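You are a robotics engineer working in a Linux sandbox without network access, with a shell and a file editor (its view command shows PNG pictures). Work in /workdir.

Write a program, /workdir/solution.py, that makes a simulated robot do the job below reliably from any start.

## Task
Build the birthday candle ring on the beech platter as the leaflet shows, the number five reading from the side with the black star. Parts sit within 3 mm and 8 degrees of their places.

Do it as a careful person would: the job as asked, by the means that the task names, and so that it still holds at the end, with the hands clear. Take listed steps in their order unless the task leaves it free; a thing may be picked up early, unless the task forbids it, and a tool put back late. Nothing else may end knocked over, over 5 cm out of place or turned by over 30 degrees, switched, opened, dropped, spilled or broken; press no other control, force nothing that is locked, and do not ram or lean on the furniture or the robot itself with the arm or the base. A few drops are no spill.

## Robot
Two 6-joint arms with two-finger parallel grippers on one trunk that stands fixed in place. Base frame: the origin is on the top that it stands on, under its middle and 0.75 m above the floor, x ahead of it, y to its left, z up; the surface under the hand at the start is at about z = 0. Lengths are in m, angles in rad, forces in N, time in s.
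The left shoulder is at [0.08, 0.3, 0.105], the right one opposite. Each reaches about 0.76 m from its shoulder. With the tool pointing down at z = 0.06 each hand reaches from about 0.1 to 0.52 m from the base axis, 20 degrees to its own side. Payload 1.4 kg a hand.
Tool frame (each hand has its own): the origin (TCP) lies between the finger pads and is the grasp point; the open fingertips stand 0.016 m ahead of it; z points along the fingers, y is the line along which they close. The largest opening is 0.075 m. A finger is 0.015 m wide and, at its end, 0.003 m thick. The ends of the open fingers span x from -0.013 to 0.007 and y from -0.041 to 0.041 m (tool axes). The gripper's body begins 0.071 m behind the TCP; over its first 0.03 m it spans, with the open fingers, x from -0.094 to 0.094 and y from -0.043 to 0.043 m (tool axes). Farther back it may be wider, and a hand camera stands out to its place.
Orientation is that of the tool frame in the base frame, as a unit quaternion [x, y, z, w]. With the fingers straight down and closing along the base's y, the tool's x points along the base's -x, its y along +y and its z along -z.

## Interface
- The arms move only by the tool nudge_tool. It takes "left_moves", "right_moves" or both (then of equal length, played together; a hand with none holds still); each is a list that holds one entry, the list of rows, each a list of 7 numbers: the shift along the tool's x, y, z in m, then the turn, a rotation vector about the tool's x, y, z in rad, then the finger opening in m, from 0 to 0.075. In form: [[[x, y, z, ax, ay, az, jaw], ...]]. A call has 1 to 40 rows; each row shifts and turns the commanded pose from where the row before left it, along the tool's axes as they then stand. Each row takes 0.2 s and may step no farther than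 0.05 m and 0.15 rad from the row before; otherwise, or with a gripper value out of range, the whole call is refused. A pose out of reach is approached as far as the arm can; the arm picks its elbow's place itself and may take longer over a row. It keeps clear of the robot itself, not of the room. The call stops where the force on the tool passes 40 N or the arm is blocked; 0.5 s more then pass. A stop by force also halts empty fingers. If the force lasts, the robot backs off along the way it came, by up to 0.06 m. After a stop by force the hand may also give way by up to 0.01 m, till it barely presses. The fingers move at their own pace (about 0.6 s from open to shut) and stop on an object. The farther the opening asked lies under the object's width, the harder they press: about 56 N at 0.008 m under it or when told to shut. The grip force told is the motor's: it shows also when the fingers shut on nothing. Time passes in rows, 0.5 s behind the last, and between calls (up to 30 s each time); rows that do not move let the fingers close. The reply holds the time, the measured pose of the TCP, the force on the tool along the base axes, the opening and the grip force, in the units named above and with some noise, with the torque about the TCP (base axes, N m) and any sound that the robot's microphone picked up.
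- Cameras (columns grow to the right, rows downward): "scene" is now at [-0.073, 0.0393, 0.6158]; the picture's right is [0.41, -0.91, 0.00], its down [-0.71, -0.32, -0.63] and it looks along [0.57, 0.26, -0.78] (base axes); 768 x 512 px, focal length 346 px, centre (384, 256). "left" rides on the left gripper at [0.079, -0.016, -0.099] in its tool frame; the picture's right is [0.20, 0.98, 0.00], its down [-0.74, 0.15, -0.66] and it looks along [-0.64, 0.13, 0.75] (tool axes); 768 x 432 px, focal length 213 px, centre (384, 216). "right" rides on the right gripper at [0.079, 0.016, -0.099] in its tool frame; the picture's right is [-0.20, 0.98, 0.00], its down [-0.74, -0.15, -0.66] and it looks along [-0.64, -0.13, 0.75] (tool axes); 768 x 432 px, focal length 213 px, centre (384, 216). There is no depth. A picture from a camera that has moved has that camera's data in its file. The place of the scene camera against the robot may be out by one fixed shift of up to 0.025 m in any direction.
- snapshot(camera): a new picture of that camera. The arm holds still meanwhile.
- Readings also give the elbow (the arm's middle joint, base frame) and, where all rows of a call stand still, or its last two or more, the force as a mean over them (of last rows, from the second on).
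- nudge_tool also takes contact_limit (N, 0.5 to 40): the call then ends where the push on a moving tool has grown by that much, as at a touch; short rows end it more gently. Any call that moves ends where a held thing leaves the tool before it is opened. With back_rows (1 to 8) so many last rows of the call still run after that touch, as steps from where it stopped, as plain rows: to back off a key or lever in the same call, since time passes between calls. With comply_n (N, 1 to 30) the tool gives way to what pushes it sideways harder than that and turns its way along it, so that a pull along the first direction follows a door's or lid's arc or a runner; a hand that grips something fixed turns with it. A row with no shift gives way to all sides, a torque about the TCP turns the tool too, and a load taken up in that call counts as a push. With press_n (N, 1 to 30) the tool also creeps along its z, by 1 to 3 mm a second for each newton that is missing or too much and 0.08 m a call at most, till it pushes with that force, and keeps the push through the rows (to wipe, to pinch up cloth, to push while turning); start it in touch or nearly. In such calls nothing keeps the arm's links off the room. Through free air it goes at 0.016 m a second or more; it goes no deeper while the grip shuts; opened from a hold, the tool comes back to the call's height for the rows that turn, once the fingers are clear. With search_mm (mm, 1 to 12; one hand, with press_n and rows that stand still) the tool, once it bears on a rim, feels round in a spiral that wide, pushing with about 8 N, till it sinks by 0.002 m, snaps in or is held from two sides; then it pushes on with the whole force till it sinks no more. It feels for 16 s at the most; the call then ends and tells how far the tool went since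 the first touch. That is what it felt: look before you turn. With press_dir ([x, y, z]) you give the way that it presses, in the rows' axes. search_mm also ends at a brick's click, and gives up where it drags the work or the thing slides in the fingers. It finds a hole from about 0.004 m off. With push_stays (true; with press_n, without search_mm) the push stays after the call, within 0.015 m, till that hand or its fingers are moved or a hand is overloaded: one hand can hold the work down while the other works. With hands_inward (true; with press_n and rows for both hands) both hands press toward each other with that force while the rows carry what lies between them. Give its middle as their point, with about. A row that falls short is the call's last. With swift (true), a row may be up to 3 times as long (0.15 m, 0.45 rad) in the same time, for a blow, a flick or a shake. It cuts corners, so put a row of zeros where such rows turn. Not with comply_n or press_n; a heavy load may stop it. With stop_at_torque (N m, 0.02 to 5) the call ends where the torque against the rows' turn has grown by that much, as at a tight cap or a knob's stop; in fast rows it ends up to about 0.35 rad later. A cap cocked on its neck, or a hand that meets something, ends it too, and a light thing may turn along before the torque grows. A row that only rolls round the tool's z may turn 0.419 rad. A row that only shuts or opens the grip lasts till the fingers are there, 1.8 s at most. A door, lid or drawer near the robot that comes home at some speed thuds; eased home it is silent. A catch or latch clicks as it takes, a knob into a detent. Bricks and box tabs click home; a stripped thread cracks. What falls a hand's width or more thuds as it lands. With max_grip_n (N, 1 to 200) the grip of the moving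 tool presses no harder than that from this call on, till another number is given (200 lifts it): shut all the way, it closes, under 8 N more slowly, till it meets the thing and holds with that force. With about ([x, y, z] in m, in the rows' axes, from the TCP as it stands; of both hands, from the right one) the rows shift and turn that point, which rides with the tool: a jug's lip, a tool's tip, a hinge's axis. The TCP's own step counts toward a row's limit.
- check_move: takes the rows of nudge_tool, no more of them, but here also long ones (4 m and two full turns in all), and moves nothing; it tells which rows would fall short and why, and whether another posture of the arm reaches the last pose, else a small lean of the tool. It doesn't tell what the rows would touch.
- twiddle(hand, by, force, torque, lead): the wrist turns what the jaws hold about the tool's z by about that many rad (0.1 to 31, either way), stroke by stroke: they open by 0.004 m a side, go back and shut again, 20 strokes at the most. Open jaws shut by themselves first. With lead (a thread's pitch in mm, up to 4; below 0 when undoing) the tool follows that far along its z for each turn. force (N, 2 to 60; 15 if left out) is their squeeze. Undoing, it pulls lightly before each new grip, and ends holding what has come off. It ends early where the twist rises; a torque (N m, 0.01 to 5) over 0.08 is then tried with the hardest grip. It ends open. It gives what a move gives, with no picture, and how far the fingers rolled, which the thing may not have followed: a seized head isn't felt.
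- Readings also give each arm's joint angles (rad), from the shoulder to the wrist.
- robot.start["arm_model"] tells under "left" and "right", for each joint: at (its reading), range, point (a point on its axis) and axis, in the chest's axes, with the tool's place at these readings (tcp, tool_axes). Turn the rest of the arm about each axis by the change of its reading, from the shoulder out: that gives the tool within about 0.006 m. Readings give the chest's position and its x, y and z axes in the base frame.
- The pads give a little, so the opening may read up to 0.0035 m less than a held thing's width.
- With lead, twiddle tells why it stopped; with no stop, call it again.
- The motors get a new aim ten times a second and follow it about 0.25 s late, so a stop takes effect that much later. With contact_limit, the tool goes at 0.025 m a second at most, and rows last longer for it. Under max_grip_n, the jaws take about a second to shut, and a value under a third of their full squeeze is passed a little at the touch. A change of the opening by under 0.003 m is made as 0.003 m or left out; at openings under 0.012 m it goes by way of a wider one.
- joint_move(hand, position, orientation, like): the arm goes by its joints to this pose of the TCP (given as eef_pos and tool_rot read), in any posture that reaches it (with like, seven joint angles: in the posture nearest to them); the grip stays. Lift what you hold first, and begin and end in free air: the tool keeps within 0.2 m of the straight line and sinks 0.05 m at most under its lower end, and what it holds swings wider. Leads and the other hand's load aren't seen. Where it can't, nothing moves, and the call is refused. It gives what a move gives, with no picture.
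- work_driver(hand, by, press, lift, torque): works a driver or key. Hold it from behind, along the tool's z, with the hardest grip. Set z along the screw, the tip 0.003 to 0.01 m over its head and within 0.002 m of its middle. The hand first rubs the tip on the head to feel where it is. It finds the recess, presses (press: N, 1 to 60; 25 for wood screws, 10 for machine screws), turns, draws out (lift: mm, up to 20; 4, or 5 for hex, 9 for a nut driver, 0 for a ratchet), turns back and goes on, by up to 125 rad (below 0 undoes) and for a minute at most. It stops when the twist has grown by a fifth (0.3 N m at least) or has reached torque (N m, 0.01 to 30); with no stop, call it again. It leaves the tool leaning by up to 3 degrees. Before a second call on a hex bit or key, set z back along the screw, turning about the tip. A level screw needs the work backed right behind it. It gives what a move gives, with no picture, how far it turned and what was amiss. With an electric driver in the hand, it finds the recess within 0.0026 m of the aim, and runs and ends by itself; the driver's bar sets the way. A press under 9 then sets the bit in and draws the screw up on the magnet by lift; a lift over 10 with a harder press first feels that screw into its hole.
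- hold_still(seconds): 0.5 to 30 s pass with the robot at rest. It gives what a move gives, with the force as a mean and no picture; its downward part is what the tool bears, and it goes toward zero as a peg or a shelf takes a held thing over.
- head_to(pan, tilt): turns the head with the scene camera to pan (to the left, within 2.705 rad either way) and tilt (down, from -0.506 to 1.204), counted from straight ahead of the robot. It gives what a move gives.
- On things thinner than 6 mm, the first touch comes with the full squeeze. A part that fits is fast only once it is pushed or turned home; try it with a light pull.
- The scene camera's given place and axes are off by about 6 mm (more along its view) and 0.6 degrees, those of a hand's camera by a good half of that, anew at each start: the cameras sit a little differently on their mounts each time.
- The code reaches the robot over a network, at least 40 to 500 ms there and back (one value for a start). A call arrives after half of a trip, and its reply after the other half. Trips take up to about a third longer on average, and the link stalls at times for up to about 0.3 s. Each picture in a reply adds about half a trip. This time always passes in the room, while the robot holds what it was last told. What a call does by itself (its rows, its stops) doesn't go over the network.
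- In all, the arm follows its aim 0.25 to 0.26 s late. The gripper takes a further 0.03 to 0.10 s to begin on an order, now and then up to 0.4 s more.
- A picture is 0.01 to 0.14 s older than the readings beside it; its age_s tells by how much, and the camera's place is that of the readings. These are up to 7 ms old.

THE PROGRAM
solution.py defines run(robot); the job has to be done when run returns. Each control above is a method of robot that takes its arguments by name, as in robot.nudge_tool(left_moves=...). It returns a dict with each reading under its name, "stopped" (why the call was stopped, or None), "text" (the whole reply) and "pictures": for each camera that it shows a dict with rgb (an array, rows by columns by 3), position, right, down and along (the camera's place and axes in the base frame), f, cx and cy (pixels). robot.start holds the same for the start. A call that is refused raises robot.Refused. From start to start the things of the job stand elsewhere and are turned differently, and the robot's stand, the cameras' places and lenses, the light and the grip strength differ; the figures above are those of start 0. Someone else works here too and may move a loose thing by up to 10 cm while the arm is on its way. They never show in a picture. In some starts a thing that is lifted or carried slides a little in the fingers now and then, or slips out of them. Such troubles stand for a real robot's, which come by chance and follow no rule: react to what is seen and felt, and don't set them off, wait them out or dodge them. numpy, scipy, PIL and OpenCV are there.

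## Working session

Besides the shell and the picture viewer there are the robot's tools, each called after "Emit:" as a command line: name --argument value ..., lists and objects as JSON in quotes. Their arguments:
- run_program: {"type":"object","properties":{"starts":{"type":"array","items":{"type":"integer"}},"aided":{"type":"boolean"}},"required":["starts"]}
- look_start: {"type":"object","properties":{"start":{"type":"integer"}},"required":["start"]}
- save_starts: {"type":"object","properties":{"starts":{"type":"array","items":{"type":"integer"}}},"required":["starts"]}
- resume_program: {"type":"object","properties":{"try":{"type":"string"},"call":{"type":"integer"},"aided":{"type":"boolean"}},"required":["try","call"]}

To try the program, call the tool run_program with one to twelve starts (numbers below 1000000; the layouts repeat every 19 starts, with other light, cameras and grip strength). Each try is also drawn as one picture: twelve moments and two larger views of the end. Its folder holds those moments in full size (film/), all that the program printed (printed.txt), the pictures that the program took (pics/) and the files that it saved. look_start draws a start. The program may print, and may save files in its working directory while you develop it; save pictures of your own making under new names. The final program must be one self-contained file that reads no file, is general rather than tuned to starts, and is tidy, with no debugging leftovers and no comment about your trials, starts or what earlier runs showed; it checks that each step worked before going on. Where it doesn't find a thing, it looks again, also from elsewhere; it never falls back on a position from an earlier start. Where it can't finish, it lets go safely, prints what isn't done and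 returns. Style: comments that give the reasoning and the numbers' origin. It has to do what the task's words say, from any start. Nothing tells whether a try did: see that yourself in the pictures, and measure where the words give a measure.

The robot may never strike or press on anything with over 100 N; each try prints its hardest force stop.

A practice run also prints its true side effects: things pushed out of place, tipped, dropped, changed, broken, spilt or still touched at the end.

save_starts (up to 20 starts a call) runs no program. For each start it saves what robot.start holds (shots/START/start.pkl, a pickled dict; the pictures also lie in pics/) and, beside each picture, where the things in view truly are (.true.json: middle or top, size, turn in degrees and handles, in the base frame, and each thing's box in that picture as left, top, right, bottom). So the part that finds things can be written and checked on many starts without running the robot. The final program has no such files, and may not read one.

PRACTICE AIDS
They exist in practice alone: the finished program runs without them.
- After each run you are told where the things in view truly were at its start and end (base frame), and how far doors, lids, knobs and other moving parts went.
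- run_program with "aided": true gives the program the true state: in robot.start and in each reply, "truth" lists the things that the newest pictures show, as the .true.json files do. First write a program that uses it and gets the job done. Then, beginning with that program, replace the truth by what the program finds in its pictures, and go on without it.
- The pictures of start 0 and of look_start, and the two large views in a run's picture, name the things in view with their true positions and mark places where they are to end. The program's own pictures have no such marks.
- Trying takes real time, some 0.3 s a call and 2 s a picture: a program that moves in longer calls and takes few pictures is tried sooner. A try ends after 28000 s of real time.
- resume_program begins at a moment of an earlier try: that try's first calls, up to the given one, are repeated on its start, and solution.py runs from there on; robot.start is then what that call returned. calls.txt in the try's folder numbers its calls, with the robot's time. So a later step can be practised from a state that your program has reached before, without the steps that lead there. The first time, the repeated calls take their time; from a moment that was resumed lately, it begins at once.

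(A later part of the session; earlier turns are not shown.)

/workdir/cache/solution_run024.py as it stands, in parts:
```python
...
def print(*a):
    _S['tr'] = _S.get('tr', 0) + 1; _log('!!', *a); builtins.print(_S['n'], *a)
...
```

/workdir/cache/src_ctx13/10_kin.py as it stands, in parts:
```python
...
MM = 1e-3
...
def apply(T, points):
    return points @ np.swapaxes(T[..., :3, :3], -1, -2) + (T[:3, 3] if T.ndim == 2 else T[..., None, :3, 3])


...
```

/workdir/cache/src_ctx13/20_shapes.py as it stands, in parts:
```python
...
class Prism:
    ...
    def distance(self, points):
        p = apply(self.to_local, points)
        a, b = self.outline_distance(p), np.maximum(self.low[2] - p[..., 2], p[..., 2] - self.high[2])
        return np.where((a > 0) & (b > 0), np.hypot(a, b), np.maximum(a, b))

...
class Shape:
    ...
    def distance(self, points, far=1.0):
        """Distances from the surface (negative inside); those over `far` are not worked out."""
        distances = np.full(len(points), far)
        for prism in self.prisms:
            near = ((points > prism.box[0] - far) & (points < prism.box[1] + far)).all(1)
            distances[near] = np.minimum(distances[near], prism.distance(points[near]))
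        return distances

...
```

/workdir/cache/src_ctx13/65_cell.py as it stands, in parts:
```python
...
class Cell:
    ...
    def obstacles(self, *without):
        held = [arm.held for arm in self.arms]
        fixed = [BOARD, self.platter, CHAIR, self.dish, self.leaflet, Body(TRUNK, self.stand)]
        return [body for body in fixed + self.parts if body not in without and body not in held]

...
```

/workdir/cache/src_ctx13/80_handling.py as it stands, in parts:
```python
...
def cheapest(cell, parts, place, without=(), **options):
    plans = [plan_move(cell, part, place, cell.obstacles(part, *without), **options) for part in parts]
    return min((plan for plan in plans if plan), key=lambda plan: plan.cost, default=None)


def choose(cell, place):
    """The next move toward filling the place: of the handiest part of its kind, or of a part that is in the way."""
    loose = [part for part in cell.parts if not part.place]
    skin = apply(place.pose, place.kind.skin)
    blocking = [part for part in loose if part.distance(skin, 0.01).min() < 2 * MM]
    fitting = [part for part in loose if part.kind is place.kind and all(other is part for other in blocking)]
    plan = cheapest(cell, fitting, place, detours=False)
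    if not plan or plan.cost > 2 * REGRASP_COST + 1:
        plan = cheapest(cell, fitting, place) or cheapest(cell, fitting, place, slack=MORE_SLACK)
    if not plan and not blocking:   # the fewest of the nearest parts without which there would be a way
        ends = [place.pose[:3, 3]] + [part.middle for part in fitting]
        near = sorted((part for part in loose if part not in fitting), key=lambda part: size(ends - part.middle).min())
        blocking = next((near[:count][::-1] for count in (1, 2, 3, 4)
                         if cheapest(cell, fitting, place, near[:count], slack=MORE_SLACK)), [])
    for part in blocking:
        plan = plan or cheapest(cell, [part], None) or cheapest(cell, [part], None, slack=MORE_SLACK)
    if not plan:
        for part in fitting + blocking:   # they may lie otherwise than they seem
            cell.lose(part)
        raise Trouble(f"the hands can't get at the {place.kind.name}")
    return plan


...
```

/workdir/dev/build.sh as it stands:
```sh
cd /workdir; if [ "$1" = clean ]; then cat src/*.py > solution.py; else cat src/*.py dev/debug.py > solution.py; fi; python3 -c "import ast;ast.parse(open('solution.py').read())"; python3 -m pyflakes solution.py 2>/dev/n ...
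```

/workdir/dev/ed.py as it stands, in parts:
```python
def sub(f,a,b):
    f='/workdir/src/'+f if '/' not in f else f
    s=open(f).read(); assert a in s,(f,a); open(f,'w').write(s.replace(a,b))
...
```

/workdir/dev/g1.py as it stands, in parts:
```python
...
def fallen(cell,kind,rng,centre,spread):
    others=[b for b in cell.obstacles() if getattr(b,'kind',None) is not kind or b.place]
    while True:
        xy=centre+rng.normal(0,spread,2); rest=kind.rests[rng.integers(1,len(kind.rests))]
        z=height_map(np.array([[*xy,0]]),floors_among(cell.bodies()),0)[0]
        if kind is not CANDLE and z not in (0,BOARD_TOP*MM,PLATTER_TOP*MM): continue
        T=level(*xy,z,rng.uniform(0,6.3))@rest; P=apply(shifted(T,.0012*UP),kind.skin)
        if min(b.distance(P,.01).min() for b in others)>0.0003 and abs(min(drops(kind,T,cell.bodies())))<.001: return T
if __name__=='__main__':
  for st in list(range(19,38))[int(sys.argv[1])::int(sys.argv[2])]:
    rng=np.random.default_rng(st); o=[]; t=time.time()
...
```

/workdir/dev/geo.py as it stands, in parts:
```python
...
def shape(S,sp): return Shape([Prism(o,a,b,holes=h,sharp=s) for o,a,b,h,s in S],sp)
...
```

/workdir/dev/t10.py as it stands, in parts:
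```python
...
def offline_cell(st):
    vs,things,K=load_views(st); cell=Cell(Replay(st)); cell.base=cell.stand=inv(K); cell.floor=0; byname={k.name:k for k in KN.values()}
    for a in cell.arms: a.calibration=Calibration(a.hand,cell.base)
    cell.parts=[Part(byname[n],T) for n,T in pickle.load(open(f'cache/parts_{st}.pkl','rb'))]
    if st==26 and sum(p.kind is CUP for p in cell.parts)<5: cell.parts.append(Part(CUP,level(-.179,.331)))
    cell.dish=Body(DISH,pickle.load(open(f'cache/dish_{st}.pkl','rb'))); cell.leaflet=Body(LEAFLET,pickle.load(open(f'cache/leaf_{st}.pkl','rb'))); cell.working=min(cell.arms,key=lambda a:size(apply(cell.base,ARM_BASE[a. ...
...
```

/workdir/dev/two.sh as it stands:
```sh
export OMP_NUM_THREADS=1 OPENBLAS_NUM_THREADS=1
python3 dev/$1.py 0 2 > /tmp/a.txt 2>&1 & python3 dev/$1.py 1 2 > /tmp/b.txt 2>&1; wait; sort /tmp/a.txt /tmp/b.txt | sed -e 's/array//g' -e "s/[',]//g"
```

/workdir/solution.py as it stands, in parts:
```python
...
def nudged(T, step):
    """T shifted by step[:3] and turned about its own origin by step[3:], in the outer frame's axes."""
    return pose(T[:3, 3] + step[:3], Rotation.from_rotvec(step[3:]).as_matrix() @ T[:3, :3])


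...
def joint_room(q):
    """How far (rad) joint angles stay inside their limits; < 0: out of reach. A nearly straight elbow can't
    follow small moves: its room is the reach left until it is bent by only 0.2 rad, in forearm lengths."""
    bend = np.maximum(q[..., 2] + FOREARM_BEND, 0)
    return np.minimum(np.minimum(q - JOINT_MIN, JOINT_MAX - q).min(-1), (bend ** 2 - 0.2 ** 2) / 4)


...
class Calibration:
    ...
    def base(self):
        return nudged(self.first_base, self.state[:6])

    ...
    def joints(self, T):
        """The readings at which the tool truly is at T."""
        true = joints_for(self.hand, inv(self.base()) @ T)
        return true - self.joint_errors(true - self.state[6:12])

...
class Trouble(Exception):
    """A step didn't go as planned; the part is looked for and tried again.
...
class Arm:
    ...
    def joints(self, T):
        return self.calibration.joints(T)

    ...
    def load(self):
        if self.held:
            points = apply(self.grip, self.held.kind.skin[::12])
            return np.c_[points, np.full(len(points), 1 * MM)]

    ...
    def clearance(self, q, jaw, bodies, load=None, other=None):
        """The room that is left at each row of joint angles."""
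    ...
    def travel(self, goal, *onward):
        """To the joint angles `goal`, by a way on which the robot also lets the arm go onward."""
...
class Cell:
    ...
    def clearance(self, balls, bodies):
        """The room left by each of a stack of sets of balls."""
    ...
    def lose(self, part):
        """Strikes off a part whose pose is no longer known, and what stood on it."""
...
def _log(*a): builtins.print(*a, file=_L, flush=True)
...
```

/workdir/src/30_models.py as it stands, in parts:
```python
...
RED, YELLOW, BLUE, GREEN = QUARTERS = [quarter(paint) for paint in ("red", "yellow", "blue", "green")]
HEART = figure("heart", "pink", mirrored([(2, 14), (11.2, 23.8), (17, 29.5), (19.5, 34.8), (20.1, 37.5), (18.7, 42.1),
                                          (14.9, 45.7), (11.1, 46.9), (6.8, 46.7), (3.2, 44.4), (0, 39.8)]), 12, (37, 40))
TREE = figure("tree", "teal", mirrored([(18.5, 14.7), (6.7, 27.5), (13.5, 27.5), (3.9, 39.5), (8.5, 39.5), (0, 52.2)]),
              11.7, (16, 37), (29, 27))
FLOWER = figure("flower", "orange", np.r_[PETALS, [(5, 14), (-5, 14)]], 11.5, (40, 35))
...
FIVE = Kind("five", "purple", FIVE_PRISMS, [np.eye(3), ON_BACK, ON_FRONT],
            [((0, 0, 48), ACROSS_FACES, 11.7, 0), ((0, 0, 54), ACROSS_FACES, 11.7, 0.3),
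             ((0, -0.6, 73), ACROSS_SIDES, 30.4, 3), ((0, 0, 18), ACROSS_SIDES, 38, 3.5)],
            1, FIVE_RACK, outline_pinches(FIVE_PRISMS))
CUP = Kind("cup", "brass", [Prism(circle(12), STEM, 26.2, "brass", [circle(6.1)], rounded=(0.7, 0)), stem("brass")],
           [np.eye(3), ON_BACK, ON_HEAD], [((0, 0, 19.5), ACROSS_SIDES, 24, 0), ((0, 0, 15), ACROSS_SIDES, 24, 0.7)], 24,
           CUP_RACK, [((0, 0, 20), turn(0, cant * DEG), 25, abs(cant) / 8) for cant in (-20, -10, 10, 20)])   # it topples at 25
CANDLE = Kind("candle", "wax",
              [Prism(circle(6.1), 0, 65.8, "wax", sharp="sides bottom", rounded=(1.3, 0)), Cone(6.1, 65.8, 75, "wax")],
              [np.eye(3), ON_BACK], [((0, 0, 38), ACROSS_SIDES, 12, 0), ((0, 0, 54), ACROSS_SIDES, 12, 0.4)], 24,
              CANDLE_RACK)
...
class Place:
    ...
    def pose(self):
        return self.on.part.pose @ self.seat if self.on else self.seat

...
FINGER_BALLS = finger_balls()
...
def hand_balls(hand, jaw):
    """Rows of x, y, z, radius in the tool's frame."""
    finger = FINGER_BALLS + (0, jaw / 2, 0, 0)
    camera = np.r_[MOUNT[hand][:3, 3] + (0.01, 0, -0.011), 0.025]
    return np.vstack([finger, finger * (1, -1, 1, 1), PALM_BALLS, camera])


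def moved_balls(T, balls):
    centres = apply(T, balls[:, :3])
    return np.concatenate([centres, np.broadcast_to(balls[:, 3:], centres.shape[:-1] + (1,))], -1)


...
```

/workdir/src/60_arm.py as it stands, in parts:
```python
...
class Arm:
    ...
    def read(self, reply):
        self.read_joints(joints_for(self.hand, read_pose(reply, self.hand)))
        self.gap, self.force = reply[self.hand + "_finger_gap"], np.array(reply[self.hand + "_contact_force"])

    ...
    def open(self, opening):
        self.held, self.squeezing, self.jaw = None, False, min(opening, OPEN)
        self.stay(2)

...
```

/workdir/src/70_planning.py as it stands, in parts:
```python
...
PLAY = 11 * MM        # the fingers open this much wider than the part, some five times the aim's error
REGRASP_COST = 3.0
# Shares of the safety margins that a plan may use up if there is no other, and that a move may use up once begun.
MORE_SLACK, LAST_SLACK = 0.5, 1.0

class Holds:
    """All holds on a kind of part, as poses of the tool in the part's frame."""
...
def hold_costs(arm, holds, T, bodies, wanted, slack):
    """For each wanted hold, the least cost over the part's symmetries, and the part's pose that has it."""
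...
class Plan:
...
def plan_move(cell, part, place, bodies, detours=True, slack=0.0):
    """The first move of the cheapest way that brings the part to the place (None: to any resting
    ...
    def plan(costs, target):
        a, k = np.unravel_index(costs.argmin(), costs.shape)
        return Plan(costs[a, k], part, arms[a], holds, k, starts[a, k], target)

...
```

```bash
cd /workdir; cat > /tmp/t.py <<'E'
exec(open('/workdir/dev/lib.py').read())
pad=FINGER_BALLS[FINGER_BALLS[:,1]==0,:3]; print(len(pad))
for k in (RED,CUP,CANDLE,HEART,TREE,FLOWER,FIVE):
    h=Holds(k,True); t=time.time()
    pts=np.concatenate([apply(h.tools,pad)+s*h.widths[:,None,None]/2*h.tools[:,None,:3,1] for s in (1,-1)],1)
    sunk=-k.shape.distance(pts.reshape(-1,3),.005).reshape(len(pts),-1).min(1)
    op=np.array([ (lambda b:(k.shape.distance(b[:,:3],.03)-b[:,3]).min())(moved_balls(T,hand_balls('left',w+PLAY))) for T,w in zip(h.tools,h.widths)])
    ok=op>-1.25*MM
    print(k.name,len(sunk),'open ok',ok.sum(),'of these sunk>1.5mm: regular',(ok&(sunk>.0015)&~h.askew).sum(),'askew',(ok&(sunk>.0015)&h.askew).sum(),'>2',(ok&(sunk>.002)&~h.askew).sum(),(ok&(sunk>.002)&h.askew).sum())
E
python3 /tmp/t.py; time timeout 560 sh dev/two.sh g1
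```

```text
53
red quarter 1920 open ok 0 of these sunk>1.5mm: regular 0 askew 0 >2 0 0
cup 1152 open ok 0 of these sunk>1.5mm: regular 0 askew 0 >2 0 0
candle 384 open ok 0 of these sunk>1.5mm: regular 0 askew 0 >2 0 0
heart 3840 open ok 0 of these sunk>1.5mm: regular 0 askew 0 >2 0 0
tree 3648 open ok 0 of these sunk>1.5mm: regular 0 askew 0 >2 0 0
flower 4032 open ok 0 of these sunk>1.5mm: regular 0 askew 0 >2 0 0
five 7296 open ok 0 of these sunk>1.5mm: regular 0 askew 0 >2 0 0
19 [100 -164 17] fivL18.1>top fivL8.1 | [-178 -341 9] floL19.1>top floL8.2 | [-202 -226 9] treL16.0>top treL7.4 | [-186 -191 9] heaL20.9>top heaL12.3>rack heaL0.9 40
20 [-33 8 36] fivL20.2>top fivL8.1 | [-218 -285 9] floL17.3>top floL8.1 | [-86 -116 20] treL20.7>top treL8.5 | [209 -263 9] heaL22.7>top heaL10.0 59
21 [-102 -117 17] fiv:NONE | [-97 -294 20] canL10.8>top floL21.8>top floL21.9>top floL12.5>rack floL1.0 | [-91 -112 20] treL18.6>top treL7.8 | [-198 -181 9] heaR35.2>top heaL26.9>top heaL13.1>top heaL0.9 55
22 [-256 153 6] fivL7.8 | [-183 -350 9] floL25.1>top floL23.2>top floL13.8>top floL0.9 | [-195 -286 9] treR35.9>top treL29.4>top treL13.6>rack treL1.0 | [56 -124 20] heaL22.3>top heaL13.1>rack heaL0.9 52
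23 [-217 153 6] fivL17.8>top fivL7.9 | [-19 -319 20] floL23.0>top floL12.7>rack floL1.0 | [-2 -133 20] treL19.6>top treL7.9 | [-59 134 20] heaL24.3>top heaL13.1>top heaL0.9 41
24 [-152 -55 17] fivL20.9>top fivL8.1 | [-32 -13 38] floL23.2>top floL8.1 | [159 -216 9] treL18.6>top treL8.4 | [-99 -109 20] heaL19.8>top heaL9.9 54
25 [30 -4 36] fivL26.3>top fivL13.2>top fivL1.3 | [-137 44 20] floL22.4>top floL13.2>top floL0.9 | [-28 -28 38] treL21.0>top treL7.7 | [-113 -133 20] heaL23.9>top heaL12.9>top heaL0.9 44
26 [-124 -131 17] fivL23.3>top fivL13.3>top fivL1.5 | [-133 49 20] floL17.8>top floL8.3 | [-188 -227 9] treL19.7>top treL7.4 | [-156 -129 20] heaL22.0>top heaL10.1 60
27 [-100 -110 17] canL11.5>top fivL19.3>top fivL8.1 | [-121 61 20] floL18.7>top floL8.1 | [-17 -34 38] tre:NONE | [103 -137 20] heaL19.1>top heaL9.9 58
28 [-217 179 6] fivL23.1>top fivL13.2>top fivL1.3 | [-38 -16 38] flo:NONE | [-11 -137 20] treL23.4>top treL12.7>top treL1.0 | [-182 -162 9] heaL29.9>top heaL12.5>rack heaL0.9 47
29 [35 4 36] fiv:NONE | [-189 -280 9] floL22.7>top floL13.4>rack floL0.9 | [-38 -16 38] tre:NONE | [206 -271 9] heaL25.0>top heaL13.1>top heaL0.9 30
30 [-32 2 36] fivL24.8>top fivL14.0>top fivL1.8 | [-204 -305 9] floL18.4>top floL8.2 | [0 -38 38] treL20.5>top treL7.5 | [-78 131 20] heaL21.1>top heaL9.9 69
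31 [73 -121 17] fivL7.9 | [-129 49 20] floL22.3>top floL12.7>rack floL1.0 | [13 -136 20] treL16.3>top treL7.7 | [-188 -151 9] heaL35.1>top heaL13.1>top heaL0.9 34
32 [32 -6 36] fivL25.8>top fivL13.7>top fivL1.4 | [-87 -377 9] floL25.3>top floL13.8>top floL0.9 | [-222 -258 9] treL22.9>top treL12.6>top treL1.0 | [-107 -134 20] heaL33.5>top heaL21.9>top heaL12.8>rack heaL0.9 73
33 [-155 -51 17] fivL24.8>top fivL8.0 | [-216 -310 9] floL9.1 | [-95 -235 20] tre:NONE | [-2 46 38] hea:NONE 29
34 [-30 -5 36] fivL26.3>top fivL13.5>top fivL1.4 | [-101 -376 9] floL17.3>top floL8.1 | [-209 -265 9] treL19.6>top treL7.6 | [-107 -140 20] canL10.9>top heaL23.6>top heaL9.9 65
35 [-206 163 6] fivL17.8>top fivL7.9 | [-126 -22 20] flo:NONE | [-198 -221 9] treL21.2>top treL12.6>top treL1.0 | [-113 -145 20] heaL23.3>top heaL13.1>rack heaL0.9 52
36 [31 -9 36] fivL21.1>top fivL8.0 | [29 -305 20] floL23.2>top floL12.5>rack floL1.0 | [-92 -221 20] tre:NONE | [-107 -128 20] heaL24.8>top heaL12.9>rack heaL0.9 29
37 [-223 111 6] fivL23.1>top fivL13.2>top fivL1.3 | [-208 -361 9] floL28.3>top floL13.8>top floL0.9 | [-30 -135 20] treL22.1>top treL12.6>top treL1.0 | [-189 -189 9] heaL22.3>top heaL13.1>rack heaL0.9 68
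real	8m27.843s
user	15m48.162s
sys	0m2.983s
```

```bash
cd /workdir; sed -i 's/b\[:,:3\],.03)/b[:,:3],.1)/' /tmp/t.py; python3 /tmp/t.py
```

```text
53
red quarter 1920 open ok 865 of these sunk>1.5mm: regular 161 askew 0 >2 37 0
cup 1152 open ok 1152 of these sunk>1.5mm: regular 0 askew 50 >2 0 0
candle 384 open ok 384 of these sunk>1.5mm: regular 0 askew 0 >2 0 0
heart 3840 open ok 3384 of these sunk>1.5mm: regular 1 askew 60 >2 0 19
tree 3648 open ok 2874 of these sunk>1.5mm: regular 21 askew 32 >2 4 4
flower 4032 open ok 3575 of these sunk>1.5mm: regular 1 askew 15 >2 0 0
five 7296 open ok 5102 of these sunk>1.5mm: regular 0 askew 48 >2 0 34
```

```bash
cd /workdir; cat > dev/g2.py <<'E'
exec(open('/workdir/dev/g1.py').read().split("if __name__=='__main__':\n  for st in list")[0])
C=[(21,FIVE),(27,TREE),(28,FLOWER),(29,FIVE),(29,TREE),(33,TREE),(33,HEART),(35,FLOWER),(36,TREE)]
for st,want in C[int(sys.argv[1])::2]:
    rng=np.random.default_rng(st)
    for kind in (FIVE,FLOWER,TREE,HEART):
        cell=offline_cell(st); k=[p.kind for p in cell.places].index(kind)
        for pl in cell.places[:k]:
            p=[p for p in cell.parts if p.kind is pl.kind and not p.place][0]; p.pose=pl.pose; p.place=pl; pl.part=p
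        part=[p for p in cell.parts if p.kind is kind][0]
        near_ring=rng.uniform()<.3
        part.pose=fallen(cell,kind,rng,cell.places[k].pose[:2,3] if near_ring else part.pose[:2,3],.03); m=part.middle*1e3
        if kind is want:
            h=Holds(kind,True); o=[]
            for sl in (.5,.8,1):
                o.append([int((hold_costs(a,h,part.pose,cell.obstacles(part),np.ones(len(h.costs),bool),sl)[0]<np.inf).sum()) for a in cell.arms])
            pl=plan_move(cell,part,cell.places[k],cell.obstacles(part),slack=.8)
            print(st,kind.name,m,'z',part.pose[:3,2],o,pl and pl.cost,flush=True)
E
time sh dev/two.sh g2
```

```text
21 five [-102.57 -117.75   17.85] z [-0.05  1.    0.  ] [[0 0] [0 0] [0 0]] None
27 tree [-17.15 -34.57  38.63] z [ 0.91 -0.4  -0.12] [[0 0] [0 0] [0 0]] None
28 flower [-38.23 -16.2   38.75] z [ 0.4  -0.91 -0.12] [[0 0] [0 0] [0 0]] None
29 five [35.25  4.4  36.05] z [ 0.19 -0.98  0.  ] [[0 0] [1 0] [2 0]] 27.58807925398787
29 tree [-38.07 -16.83  38.63] z [-0.85  0.51 -0.12] [[0 0] [0 0] [0 0]] None
33 heart [-2.04 46.45 38.95] z [ 0.96 -0.27 -0.12] [[0 0] [0 0] [0 0]] None
33 tree [ -95.08 -235.6    20.43] z [ 0.36  0.93 -0.12] [[0 0] [0 0] [1 0]] None
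35 flower [-126.57  -22.51   20.55] z [-0.49  0.87 -0.12] [[0 0] [2 0] [2 0]] 40.902701377803794
36 tree [ -92.55 -221.83   20.43] z [ 0.39  0.91 -0.12] [[0 0] [3 0] [4 0]] 21.50886674448005
real	0m46.995s
user	1m15.675s
sys	0m0.725s
```

```bash
cd /workdir; cat > /tmp/e.py <<'E'
exec(open('/workdir/dev/ed.py').read())
sub('70_planning.py','''# Shares of the safety margins that a plan may use up if there is no other, and that a move may use up once begun.
MORE_SLACK, LAST_SLACK = 0.5, 1.0''','''# Shares of the safety margins that may be used up: by a plan if there is no other, by a plan if even clearing
# parts away doesn't help, and by a move that has begun.
MORE_SLACK, MOST_SLACK, LAST_SLACK = 0.5, 0.8, 1.0''')
sub('80_handling.py','''    if not plan:
        for part in fitting + blocking:''','''    plan = plan or cheapest(cell, fitting, place, slack=MOST_SLACK)
    if not plan:
        for part in fitting + blocking:''')
E
python3 /tmp/e.py; cat > dev/drop.py <<'E'


# ---- development only: lets parts fall, to try the recovery ----
_take2 = take; _dropped = {}; _rng = None
_WANT = {'flower': 1, 'tree': 1, 'heart': 1, 'five': 1}
_S['tr'] = -10; _S['n'] = -300
def take(cell, plan):
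    global _rng
    _take2(cell, plan); arm, part = plan.arm, plan.part; name = part.kind.name
    _rng = _rng or np.random.default_rng(int(cell.base[1, 3] * 1e6) % 1000)
    if plan.place in cell.places and plan.place not in _dropped and sum(p.kind is part.kind for p in _dropped) < _WANT.get(name, 0):
        _dropped[plan.place] = 1
        for _ in range(200):
            a, b = _rng.uniform(0, 6.3, 2); r = _rng.uniform(0.005, 0.025)
            T = nudged(arm.tool, np.array([r * np.cos(a), r * np.sin(a), _rng.uniform(0.002, 0.015), .45 * np.cos(b), .45 * np.sin(b), 0])); q = arm.joints(T)
            if joint_room(q) > .05 and arm.clearance(np.linspace(arm.q, q, 6)[1:], arm.jaw, cell.obstacles(), arm.load()).min() > .004: break
        arm.travel(q)
        _log('DROP', name, part.pose[:3, 3] * 1e3); arm.open(0.045); cell.lose(part); raise Trouble('dropped')
E
sh dev/build.sh; cat dev/drop.py >> solution.py
```

```text
2466 solution.py
```

Emit:
run_program --starts '[210,212,214]'

```text
start 210: the program ran to its end; ended at 3270 s after 846 calls; force stops 0; side effects: none; picture: runs/026_start210/film.png
truly, at the start (base frame, m): beech platter middle [0.3, 0.445, 0.026], turned -90.0 degrees; red ring quarter middle [0.313, 0.21, 0.02], turned -90.0 degrees; yellow ring quarter middle [0.393, 0.68, 0.02], turned -90.0 degrees; green ring quarter middle [0.313, 0.68, 0.02], turned -90.0 degrees; blue ring quarter middle [0.393, 0.21, 0.02], turned -90.0 degrees; candle cup middle [0.127, 0.556, 0.013], turned 124.0 degrees; birthday candle middle [0.234, 0.305, 0.047], turned -90.0 degrees; candle cup middle [0.118, 0.796, 0.013], turned -156.0 degrees; birthday candle middle [0.234, 0.261, 0.047], turned -90.0 degrees; candle cup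 middle [0.113, 0.72, 0.013], turned -61.0 degrees; birthday candle middle [0.234, 0.217, 0.047], turned -90.0 degrees; candle cup middle [0.105, 0.602, 0.012], turned 91.0 degrees; birthday candle middle [0.234, 0.173, 0.047], turned -90.0 degrees; candle cup middle [0.145, 0.667, 0.024], turned 38.0 degrees; birthday candle middle [0.234, 0.129, 0.047], turned -90.0 degrees; heart figure middle [0.484, 0.168, 0.023], turned -44.0 degrees
truly, at the end (base frame, m): beech platter middle [0.3, 0.445, 0.026], turned -90.0 degrees; red ring quarter middle [0.352, 0.497, 0.038], turned -45.0 degrees; yellow ring quarter middle [0.352, 0.393, 0.038], turned -135.0 degrees; green ring quarter middle [0.248, 0.393, 0.038], turned 135.0 degrees; blue ring quarter middle [0.248, 0.497, 0.038], turned 45.0 degrees; candle cup middle [0.127, 0.556, 0.013], turned 124.0 degrees; birthday candle middle [0.234, 0.305, 0.047], turned -90.0 degrees; candle cup middle [0.118, 0.796, 0.013], turned -156.0 degrees; birthday candle middle [0.234, 0.261, 0.047], turned -90.0 degrees; candle cup middle [0.113, 0.72, 0.013], turned -61.0 degrees; birthday candle middle [0.234, 0.217, 0.047], turned -90.0 degrees; candle cup middle [0.105, 0.602, 0.012], turned 91.0 degrees; birthday candle middle [0.234, 0.173, 0.047], turned -90.0 degrees; candle cup middle [0.145, 0.667, 0.024], turned 38.0 degrees; birthday candle middle [0.234, 0.129, 0.047], turned -90.0 degrees; heart figure middle [0.484, 0.168, 0.023], turned -44.0 degrees
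-121 five: dropped
-76 five: the five isn't where it was
-21 five: the five isn't where it was
546 not done: five, cup at 22.5 degrees, cup at -22.5 degrees, cup at 67.5 degrees, cup at -67.5 degrees, cup at -157.5 degrees, flower at 157.5 degrees, tree at -112.5 degrees, heart at 112.5 degrees, candle in the cup at 22.5 degrees, candle in the cup at -22.5 degrees, candle in the cup at 67.5 degrees, candle in the cup at -67.5 degrees, candle in the cup at -157.5 degrees
calls 546 pics 295 time 3270.4 cpu 2918

start 212: the program ran to its end; ended at 1517 s after 790 calls; force stops 0; side effects: none; picture: runs/026_start212/film.png
truly, at the start (base frame, m): beech platter middle [0.3, 0.345, 0.026], turned -90.0 degrees; red ring quarter middle [0.313, 0.11, 0.02], turned -90.0 degrees; yellow ring quarter middle [0.393, 0.58, 0.02], turned -90.0 degrees; green ring quarter middle [0.313, 0.58, 0.02], turned -90.0 degrees; blue ring quarter middle [0.393, 0.11, 0.02], turned -90.0 degrees; candle cup middle [0.19, 0.663, 0.024], turned -90.0 degrees; birthday candle middle [0.234, 0.205, 0.047], turned -90.0 degrees; candle cup middle [0.117, 0.461, 0.012], turned 90.0 degrees; birthday candle middle [0.234, 0.161, 0.047], turned -90.0 degrees; candle cup middle [0.463, 0.376, 0.012], turned 89.0 degrees; birthday candle middle [0.234, 0.117, 0.047], turned -90.0 degrees; candle cup middle [0.163, 0.562, 0.024], turned 75.0 degrees; birthday candle middle [0.234, 0.073, 0.047], turned -90.0 degrees; candle cup middle [0.138, 0.716, 0.012], turned -173.0 degrees; birthday candle middle [0.234, 0.029, 0.047], turned -90.0 degrees; heart figure middle [0.371, 0.209, 0.034], turned 175.0 degrees
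truly, at the end (base frame, m): beech platter middle [0.3, 0.345, 0.026], turned -90.0 degrees; red ring quarter middle [0.352, 0.397, 0.038], turned -45.0 degrees; yellow ring quarter middle [0.352, 0.293, 0.038], turned -135.0 degrees; green ring quarter middle [0.248, 0.293, 0.038], turned 135.0 degrees; blue ring quarter middle [0.248, 0.397, 0.038], turned 45.0 degrees; candle cup middle [0.377, 0.314, 0.05], turned 163.0 degrees; birthday candle middle [0.234, 0.205, 0.047], turned -90.0 degrees; candle cup middle [0.332, 0.422, 0.05], turned 167.0 degrees; birthday candle middle [0.234, 0.161, 0.047], turned -90.0 degrees; candle cup middle [0.332, 0.269, 0.05], turned -120.0 degrees; birthday candle middle [0.234, 0.117, 0.047], turned -90.0 degrees; candle cup middle [0.376, 0.377, 0.05], turned 34.0 degrees; birthday candle middle [0.234, 0.073, 0.047], turned -90.0 degrees; candle cup middle [0.224, 0.312, 0.05], turned 106.0 degrees; birthday candle middle [0.234, 0.029, 0.047], turned -90.0 degrees; heart figure middle [0.371, 0.209, 0.034], turned 175.0 degrees
-269 red quarter: the red quarter isn't where it was
-117 five: dropped
196 flower at 157.5 degrees: dropped
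247 tree at -112.5 degrees: dropped
311 tree at -112.5 degrees: the tree isn't where it was
380 tree at -112.5 degrees: the tree isn't where it was
434 tree at -112.5 degrees: the tree isn't where it was
448 tree at -112.5 degrees: the tree isn't where it was
472 tree at -112.5 degrees: the tree isn't where it was
487 tree at -112.5 degrees: the tree isn't where it was
490 not done: tree at -112.5 degrees, heart at 112.5 degrees, candle in the cup at 22.5 degrees, candle in the cup at -22.5 degrees, candle in the cup at 67.5 degrees, candle in the cup at -67.5 degrees, candle in the cup at -157.5 degrees
calls 490 pics 202 time 1516.9 cpu 476

start 214: the program ran to its end; ended at 1449 s after 443 calls; force stops 0; side effects: none; picture: runs/026_start214/film.png
truly, at the start (base frame, m): beech platter middle [0.3, 0.445, 0.026], turned -90.0 degrees; red ring quarter middle [0.313, 0.21, 0.02], turned -90.0 degrees; yellow ring quarter middle [0.393, 0.68, 0.02], turned -90.0 degrees; green ring quarter middle [0.313, 0.68, 0.02], turned -90.0 degrees; blue ring quarter middle [0.393, 0.21, 0.02], turned -90.0 degrees; candle cup middle [0.095, 0.594, 0.013], turned -60.0 degrees; birthday candle middle [0.234, 0.305, 0.047], turned -90.0 degrees; candle cup middle [0.112, 0.772, 0.013], turned 139.0 degrees; birthday candle middle [0.234, 0.261, 0.047], turned -90.0 degrees; candle cup middle [0.106, 0.628, 0.012], turned -89.0 degrees; birthday candle middle [0.234, 0.217, 0.047], turned -90.0 degrees; candle cup middle [0.155, 0.595, 0.024], turned -96.0 degrees; birthday candle middle [0.234, 0.173, 0.047], turned -90.0 degrees; candle cup middle [0.108, 0.691, 0.012], turned -89.0 degrees; birthday candle middle [0.234, 0.129, 0.047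], turned -90.0 degrees; heart figure middle [0.168, 0.275, 0.034], turned -90.0 degrees
truly, at the end (base frame, m): beech platter middle [0.3, 0.445, 0.026], turned -90.0 degrees; red ring quarter middle [0.353, 0.497, 0.038], turned -45.0 degrees; yellow ring quarter middle [0.352, 0.393, 0.038], turned -135.0 degrees; green ring quarter middle [0.248, 0.393, 0.038], turned 135.0 degrees; blue ring quarter middle [0.248, 0.497, 0.038], turned 45.0 degrees; candle cup middle [0.095, 0.594, 0.013], turned -60.0 degrees; birthday candle middle [0.234, 0.305, 0.047], turned -90.0 degrees; candle cup middle [0.112, 0.772, 0.013], turned 139.0 degrees; birthday candle middle [0.234, 0.261, 0.047], turned -90.0 degrees; candle cup middle [0.106, 0.628, 0.012], turned -89.0 degrees; birthday candle middle [0.234, 0.217, 0.047], turned -90.0 degrees; birthday candle middle [0.234, 0.173, 0.047], turned -90.0 degrees; candle cup middle [0.108, 0.691, 0.012], turned -89.0 degrees; birthday candle middle [0.234, 0.129, 0.047], turned -90.0 degrees; heart figure middle [0.168, 0.275, 0.034], turned -90.0 degrees; tree figure middle [0.472, 0.188, 0.027], turned -105.0 degrees
-108 five: dropped
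-33 five: the hands can't get at the five
-23 five: the hands can't get at the five
-13 five: the hands can't get at the five
58 five: the hands can't get at the five
131 five: the hands can't get at the five
141 five: the hands can't get at the five
143 not done: five, cup at 22.5 degrees, cup at -22.5 degrees, cup at 67.5 degrees, cup at -67.5 degrees, cup at -157.5 degrees, flower at 157.5 degrees, tree at -112.5 degrees, heart at 112.5 degrees, candle in the cup at 22.5 degrees, candle in the cup at -22.5 degrees, candle in the cup at 67.5 degrees, candle in the cup at -67.5 degrees, candle in the cup at -157.5 degrees
calls 143 pics 133 time 1449.0 cpu 680
```

```bash
cd /workdir; sh dev/build.sh; for s in 210 212 214; do echo == $s; grep -E "DROP|SEARCH|found|still missing|^!!|^TAKE|^PUT|look c.*head| easure" runs/026_start$s/log.txt | awk 'f||/DROP/{f=1;print}' | sed -e 's/leaflet.*dish[^]]*]//' -e 's/sup0.*head.*/head/' -e 's/ spot.*//' | cut -c1-130 | tr '\n' '|' | sed 's/|SEARCH/\nSEARCH/g' | sed -e 's/  look c[0-9]* //g' -e 's/  */ /g' | cut -c1-900 | head -16; done
```

```text
2466 solution.py
== 210
DROP five [-137.8 -110.7 46.5]|!! five: dropped
SEARCH ['five']| look c-110 p41 head| look c-100 p45 head| look c-90 p49 head| look c-79 p53 head| found five [-175.2 -66.8 13.4] tilt 93 yaw 176 sup 0.66 paint 0.96 None| still missing [] cpu 180|TAKE five [-175.2 -66.8 13.4] -> top left cost 29.9 tooltilt 24| easure five [0. 0. 0.] [0. 0. 0.] sup 0.69 0.74 0.34 0.35 0.69 0.74 0.34 0.35 n 382 at [-172.7 -105.6 15.3] tilt 92.9|!! five: the five isn't where it was
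SEARCH ['five']| look c-65 p58 head| look c-55 p62 head| look c-45 p66 head| look c-34 p70 head| look c-24 p74 head| found five [-175. -66.8 13.5] tilt 93 yaw 177 sup 0.67 paint 0.90 None| still missing [] cpu 214|TAKE five [-175. -66.8 13.5] -> top left cost 30.3 tooltilt 23| easure five [0. 0. 0.] [0. 0. 0.] sup 0.71 0.74 0.35 0.37 0.70 0.74 0.34 0.37 n 384 at [-172.5 -105.7 15.2] tilt 92.6|!! five: the five isn't where it was
SEARCH ['five']| look c-10 p79 head|p83 head|p87 head|p91 head|p95 head| still missing ['five'] cpu 237
SEARCH ['five']|p99 head|p103 head|p107 head|p111 head|p115 head| still missing ['five'] cpu 170
SEARCH ['five']|p119 head|p123 head|p127 head|p131 head|p135 head| still missing ['five'] cpu 207
SEARCH ['five']|p139 head|p143 head|p147 head|p151 head|p155 head| still missing ['five'] cpu 198
SEARCH ['five']|p159 head|p163 head|p167 head|p171 head|p175 head| still missing ['five'] cpu 206
SEARCH ['five']|p179 head|p183 head|p187 head|p191 head|p195 head| still missing ['five'] cpu 188
SEARCH ['five']|p199 head|p203 head|p207 head|p211 head|p215 head| still missing ['five'] cpu 193
SEARCH ['five']|p219 head|p223 head|p227 head|p231 head|p235 head| still missing ['five'] cpu 263
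SEARCH ['five']|p239 head|p243 head|p247 head|p251 head|p255 head| still missing ['five'] cpu 242
SEARCH ['five']|p259 head|p263 head|p267 head|p271 head|p275 head| still missing ['five'] cpu 240
SEARCH ['five']|p279 head|p283 head|p287 head|p291 head|p295 head| still missing ['five'] cpu 280|!! not done: five, cup at 22.5 degrees, cup at -22.5 degrees, cup at 67.5 degrees, cup at -67.5 degrees, cup at -157.5 degrees, fl|
== 212
DROP five [-219.7 221.9 43.1]|!! five: dropped
SEARCH ['five']| look c-106 p45 head| found five [-218.7 163.9 6.9] tilt 90 yaw -83 sup 0.70 paint 0.98 None| still missing [] cpu 5|TAKE five [-218.7 163.9 6.9] -> top left cost 23.1 tooltilt 0| easure five [ 0. -0. 0.1] [-0.1 -0. -0. ] sup 0.74 0.74 0.72 0.72 0.74 0.74 0.72 0.72 n 411 at [-222. 202.7 7.1] tilt 9|PUT top [ 7.5 162.5 17.8] rim 17.8| easure five [1.1 0.9 0.6] [-0. -0.1 0.1] sup 0.79 0.79 0.76 0.76 0.79 0.79 0.76 0.76 n 427 at [ 8.7 163.3 18.4] tilt 90.1|TAKE five [-18.9 190.8 18.4] -> top left cost 12.9 tooltilt 23| easure five [-0. -0.2 -0.5] [ 0.1 0. -0.3] sup 0.69 0.69 0.67 0.66 0.68 0.69 0.67 0.67 n 369 at [ 8.6 163.1 17.9] tilt 89.9|PUT top [-20. 190. 11.] rim 11.0| easure five [5.9 5.3 0.1] [ 0. -0. -0.2] sup 0.52 0.63 0.64 0.64 0.57 0.59 0.64 0.64 n 439 at [-14.1 195.3 11.1] tilt 0.0|TAKE five [-14.1 195.3 50.1] -> five left cost 1.4 tooltilt 0| easure five [-0.5 -
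SEARCH ['flower']|p111 head| found flower [-134.3 -298.5 38.2] tilt 58 yaw -178 sup 0.66 paint 0.80 None| still missing [] cpu 11|TAKE flower [-134.3 -298.5 38.2] -> flower at 157.5 degrees left cost 1.9 tooltilt 28| easure flower [-0.2 -0.3 -0.2] [-0.5 0.3 -0. ] sup 0.81 0.84 0.33 0.32 0.69 0.72 0.28 0.31 n 166 at [-133.6 -320.1 24.6] tilt|PUT flower at 157.5 degrees [-77.1 31.3 37.2] rim 47.2| easure_carrier blue quarter [0.2 0.2 0. ] [ 0.2 0. -0.2] sup 0.78 0.78 0.85 n 227 at [-54. 53.5 29.2] tilt 0.0| easure_carrier blue quarter [-0. 0.1 0. ] [ 0. -0. -0.1] sup 0.78 0.78 0.82 n 236 at [-54. 53.6 29.2] tilt 0.0| easure_carrier blue quarter [0. 0. 0.] [ 0. -0. 0.] sup 0.79 0.79 0.82 n 236 at [-54. 53.6 29.2] tilt 0.0| easure_carrier blue quarter [-0. 0. 0.] [ 0. 0. -0.] sup 0.79 0.79 0.84 n 230 at [-54. 53.6 29.2] tilt 0.0|TAKE tree [-132. -243.1 37.2] -> tree at -112.5 degrees left co
SEARCH ['tree']|p123 head|p127 head|p131 head|p135 head|p139 head| still missing ['tree'] cpu 79
SEARCH ['tree']|p143 head| found tree [-232. -248.6 9.6] tilt 97 yaw 20 sup 0.51 paint 0.43 None| still missing [] cpu 8|TAKE tree [-232. -248.6 9.6] -> top left cost 24.8 tooltilt 30| easure tree [0. 0. 0.] [0. 0. 0.] sup 0.46 0.68 0.50 0.49 0.64 0.74 0.49 0.49 n 180 at [-207.6 -239.8 12.8] tilt 97.1|!! tree at -112.5 degrees: the tree isn't where it was
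SEARCH ['tree']|p148 head|p152 head|p156 head|p160 head|p164 head| still missing ['tree'] cpu 61
SEARCH ['tree']|p168 head| found tree [-232.2 -247.8 9.5] tilt 97 yaw 21 sup 0.55 paint 0.42 None| still missing [] cpu 5|TAKE tree [-232.2 -247.8 9.5] -> top left cost 24.7 tooltilt 30| easure tree [0. 0. 0.] [0. 0. 0.] sup 0.45 0.48 0.48 0.45 0.64 0.72 0.47 0.46 n 180 at [-208.1 -238.4 12.7] tilt 97.0|!! tree at -112.5 degrees: the tree isn't where it was
SEARCH ['tree']|p173 head| found tree [-232.5 -248.1 9.5] tilt 97 yaw 16 sup 0.49 paint 0.38 None| still missing [] cpu 5|TAKE tree [-232.5 -248.1 9.5] -> top left cost 30.9 tooltilt 23| easure tree [ 0.2 -0.4 -0.1] [0. 0.1 0.4] sup 0.61 0.67 0.58 0.57 0.61 0.66 0.57 0.58 n 182 at [-207.4 -241.2 12.6] tilt 97.0|PUT top [-38.3 208.3 23.6] rim 23.6| easure tree [ 0.5 -1. -0.1] [ 0. -0. 0.7] sup 0.57 0.60 0.60 0.60 0.56 0.60 0.59 0.60 n 189 at [-37.8 207.3 23.6] tilt 97.0|TAKE tree [-19.2 189.2 20.4] -> top left cost 21.6 tooltilt 0| easure tree [1.3 0.6 0.1] [ 0.1 0. -1.1] sup 0.78 0.82 0.56 0.56 0.76 0.80 0.56 0.55 n 186 at [-36.4 207.9 23.7] tilt 97.1|PUT top [ 58.3 -231.7 23.6] rim 23.6| easure tree [0. 0. 0.] [0. 0. 0.] sup 0.71 0.78 0.50 0.49 0.70 0.79 0.51 0.50 n 198 at [ 58.3 -231.7 23.6] tilt 97.0|!! tree at -112.5 degrees: the tree isn't where it was
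SEARCH ['tree']|p187 head| found tree [ 42.1 -248.4 20. ] tilt 101 yaw 5 sup 0.66 paint 0.51 None| still missing [] cpu 5|TAKE tree [ 42.1 -248.4 20. ] -> top left cost 24.0 tooltilt 11| easure tree [0. 0. 0.] [0. 0. 0.] sup 0.76 0.77 0.42 0.41 0.75 0.76 0.42 0.40 n 254 at [ 58.7 -228.8 24.9] tilt 100.8|!! tree at -112.5 degrees: the tree isn't where it was
SEARCH ['tree']|p192 head|p196 head| found tree [ 40.7 -248.3 20.5] tilt 97 yaw 45 sup 0.49 paint 0.65 None| still missing [] cpu 19|TAKE tree [ 40.7 -248.3 20.5] -> top left cost 13.0 tooltilt 52| easure tree [0. 0. 0.] [0. 0. 0.] sup 0.40 0.63 0.33 0.33 0.60 0.64 0.33 0.34 n 215 at [ 58.9 -229.9 23.7] tilt 97.0|!! tree at -112.5 degrees: the tree isn't where it was
SEARCH ['tree']|p201 head| found tree [ 41.4 -248.4 20.3] tilt 97 yaw 47 sup 0.51 paint 0.53 None| still missing [] cpu 8|TAKE tree [ 41.4 -248.4 20.3] -> top left cost 14.1 tooltilt 52| easure tree [0. 0. 0.] [0. 0. 0.] sup 0.44 0.66 0.31 0.30 0.65 0.65 0.30 0.31 n 213 at [ 59.1 -229.4 23.5] tilt 97.0|!! tree at -112.5 degrees: the tree isn't where it was|!! not done: tree at -112.5 degrees, heart at 112.5 degrees, candle in the cup at 22.5 degrees, candle in the cup at -22.5 degrees|
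== 214
DROP five [-126. -104.4 44.3]|!! five: dropped
SEARCH ['five']| look c-97 p41 head| look c-86 p45 head| look c-76 p49 head| look c-66 p53 head| look c-56 p57 head| still missing ['five'] cpu 184
SEARCH ['five']| look c-44 p61 head| look c-33 p65 head| found five [-183.4 -75.5 18.6] tilt 93 yaw -162 sup 0.67 paint 0.68 None| still missing [] cpu 26|!! five: the hands can't get at the five
SEARCH ['five']| look c-23 p69 head| found five [-183.2 -75.9 18.7] tilt 93 yaw 18 sup 0.58 paint 0.66 None| still missing [] cpu 9|!! five: the hands can't get at the five
SEARCH ['five']| look c-13 p73 head| found five [-183.6 -75.6 18.7] tilt 93 yaw -162 sup 0.68 paint 0.73 None| still missing [] cpu 13|!! five: the hands can't get at the five
SEARCH ['five']| look c-3 p77 head|p81 head|p85 head|p89 head|p93 head| still missing ['five'] cpu 157
SEARCH ['five']|p97 head|p101 head| found five [-183.5 -75.6 18.7] tilt 93 yaw -162 sup 0.71 paint 0.69 None| still missing [] cpu 44|!! five: the hands can't get at the five
SEARCH ['five']|p105 head|p109 head|p113 head|p117 head|p121 head| still missing ['five'] cpu 148
SEARCH ['five']|p125 head|p129 head| found five [-183.6 -75.5 18.6] tilt 93 yaw -162 sup 0.69 paint 0.80 None| still missing [] cpu 36|!! five: the hands can't get at the five
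SEARCH ['five']|p133 head| found five [-183.5 -75.5 18.6] tilt 93 yaw -162 sup 0.66 paint 0.67 None| still missing [] cpu 8|!! five: the hands can't get at the five|!! not done: five, cup at 22.5 degrees, cup at -22.5 degrees, cup at 67.5 degrees, cup at -67.5 degrees, cup at -157.5 degrees, fl|
```

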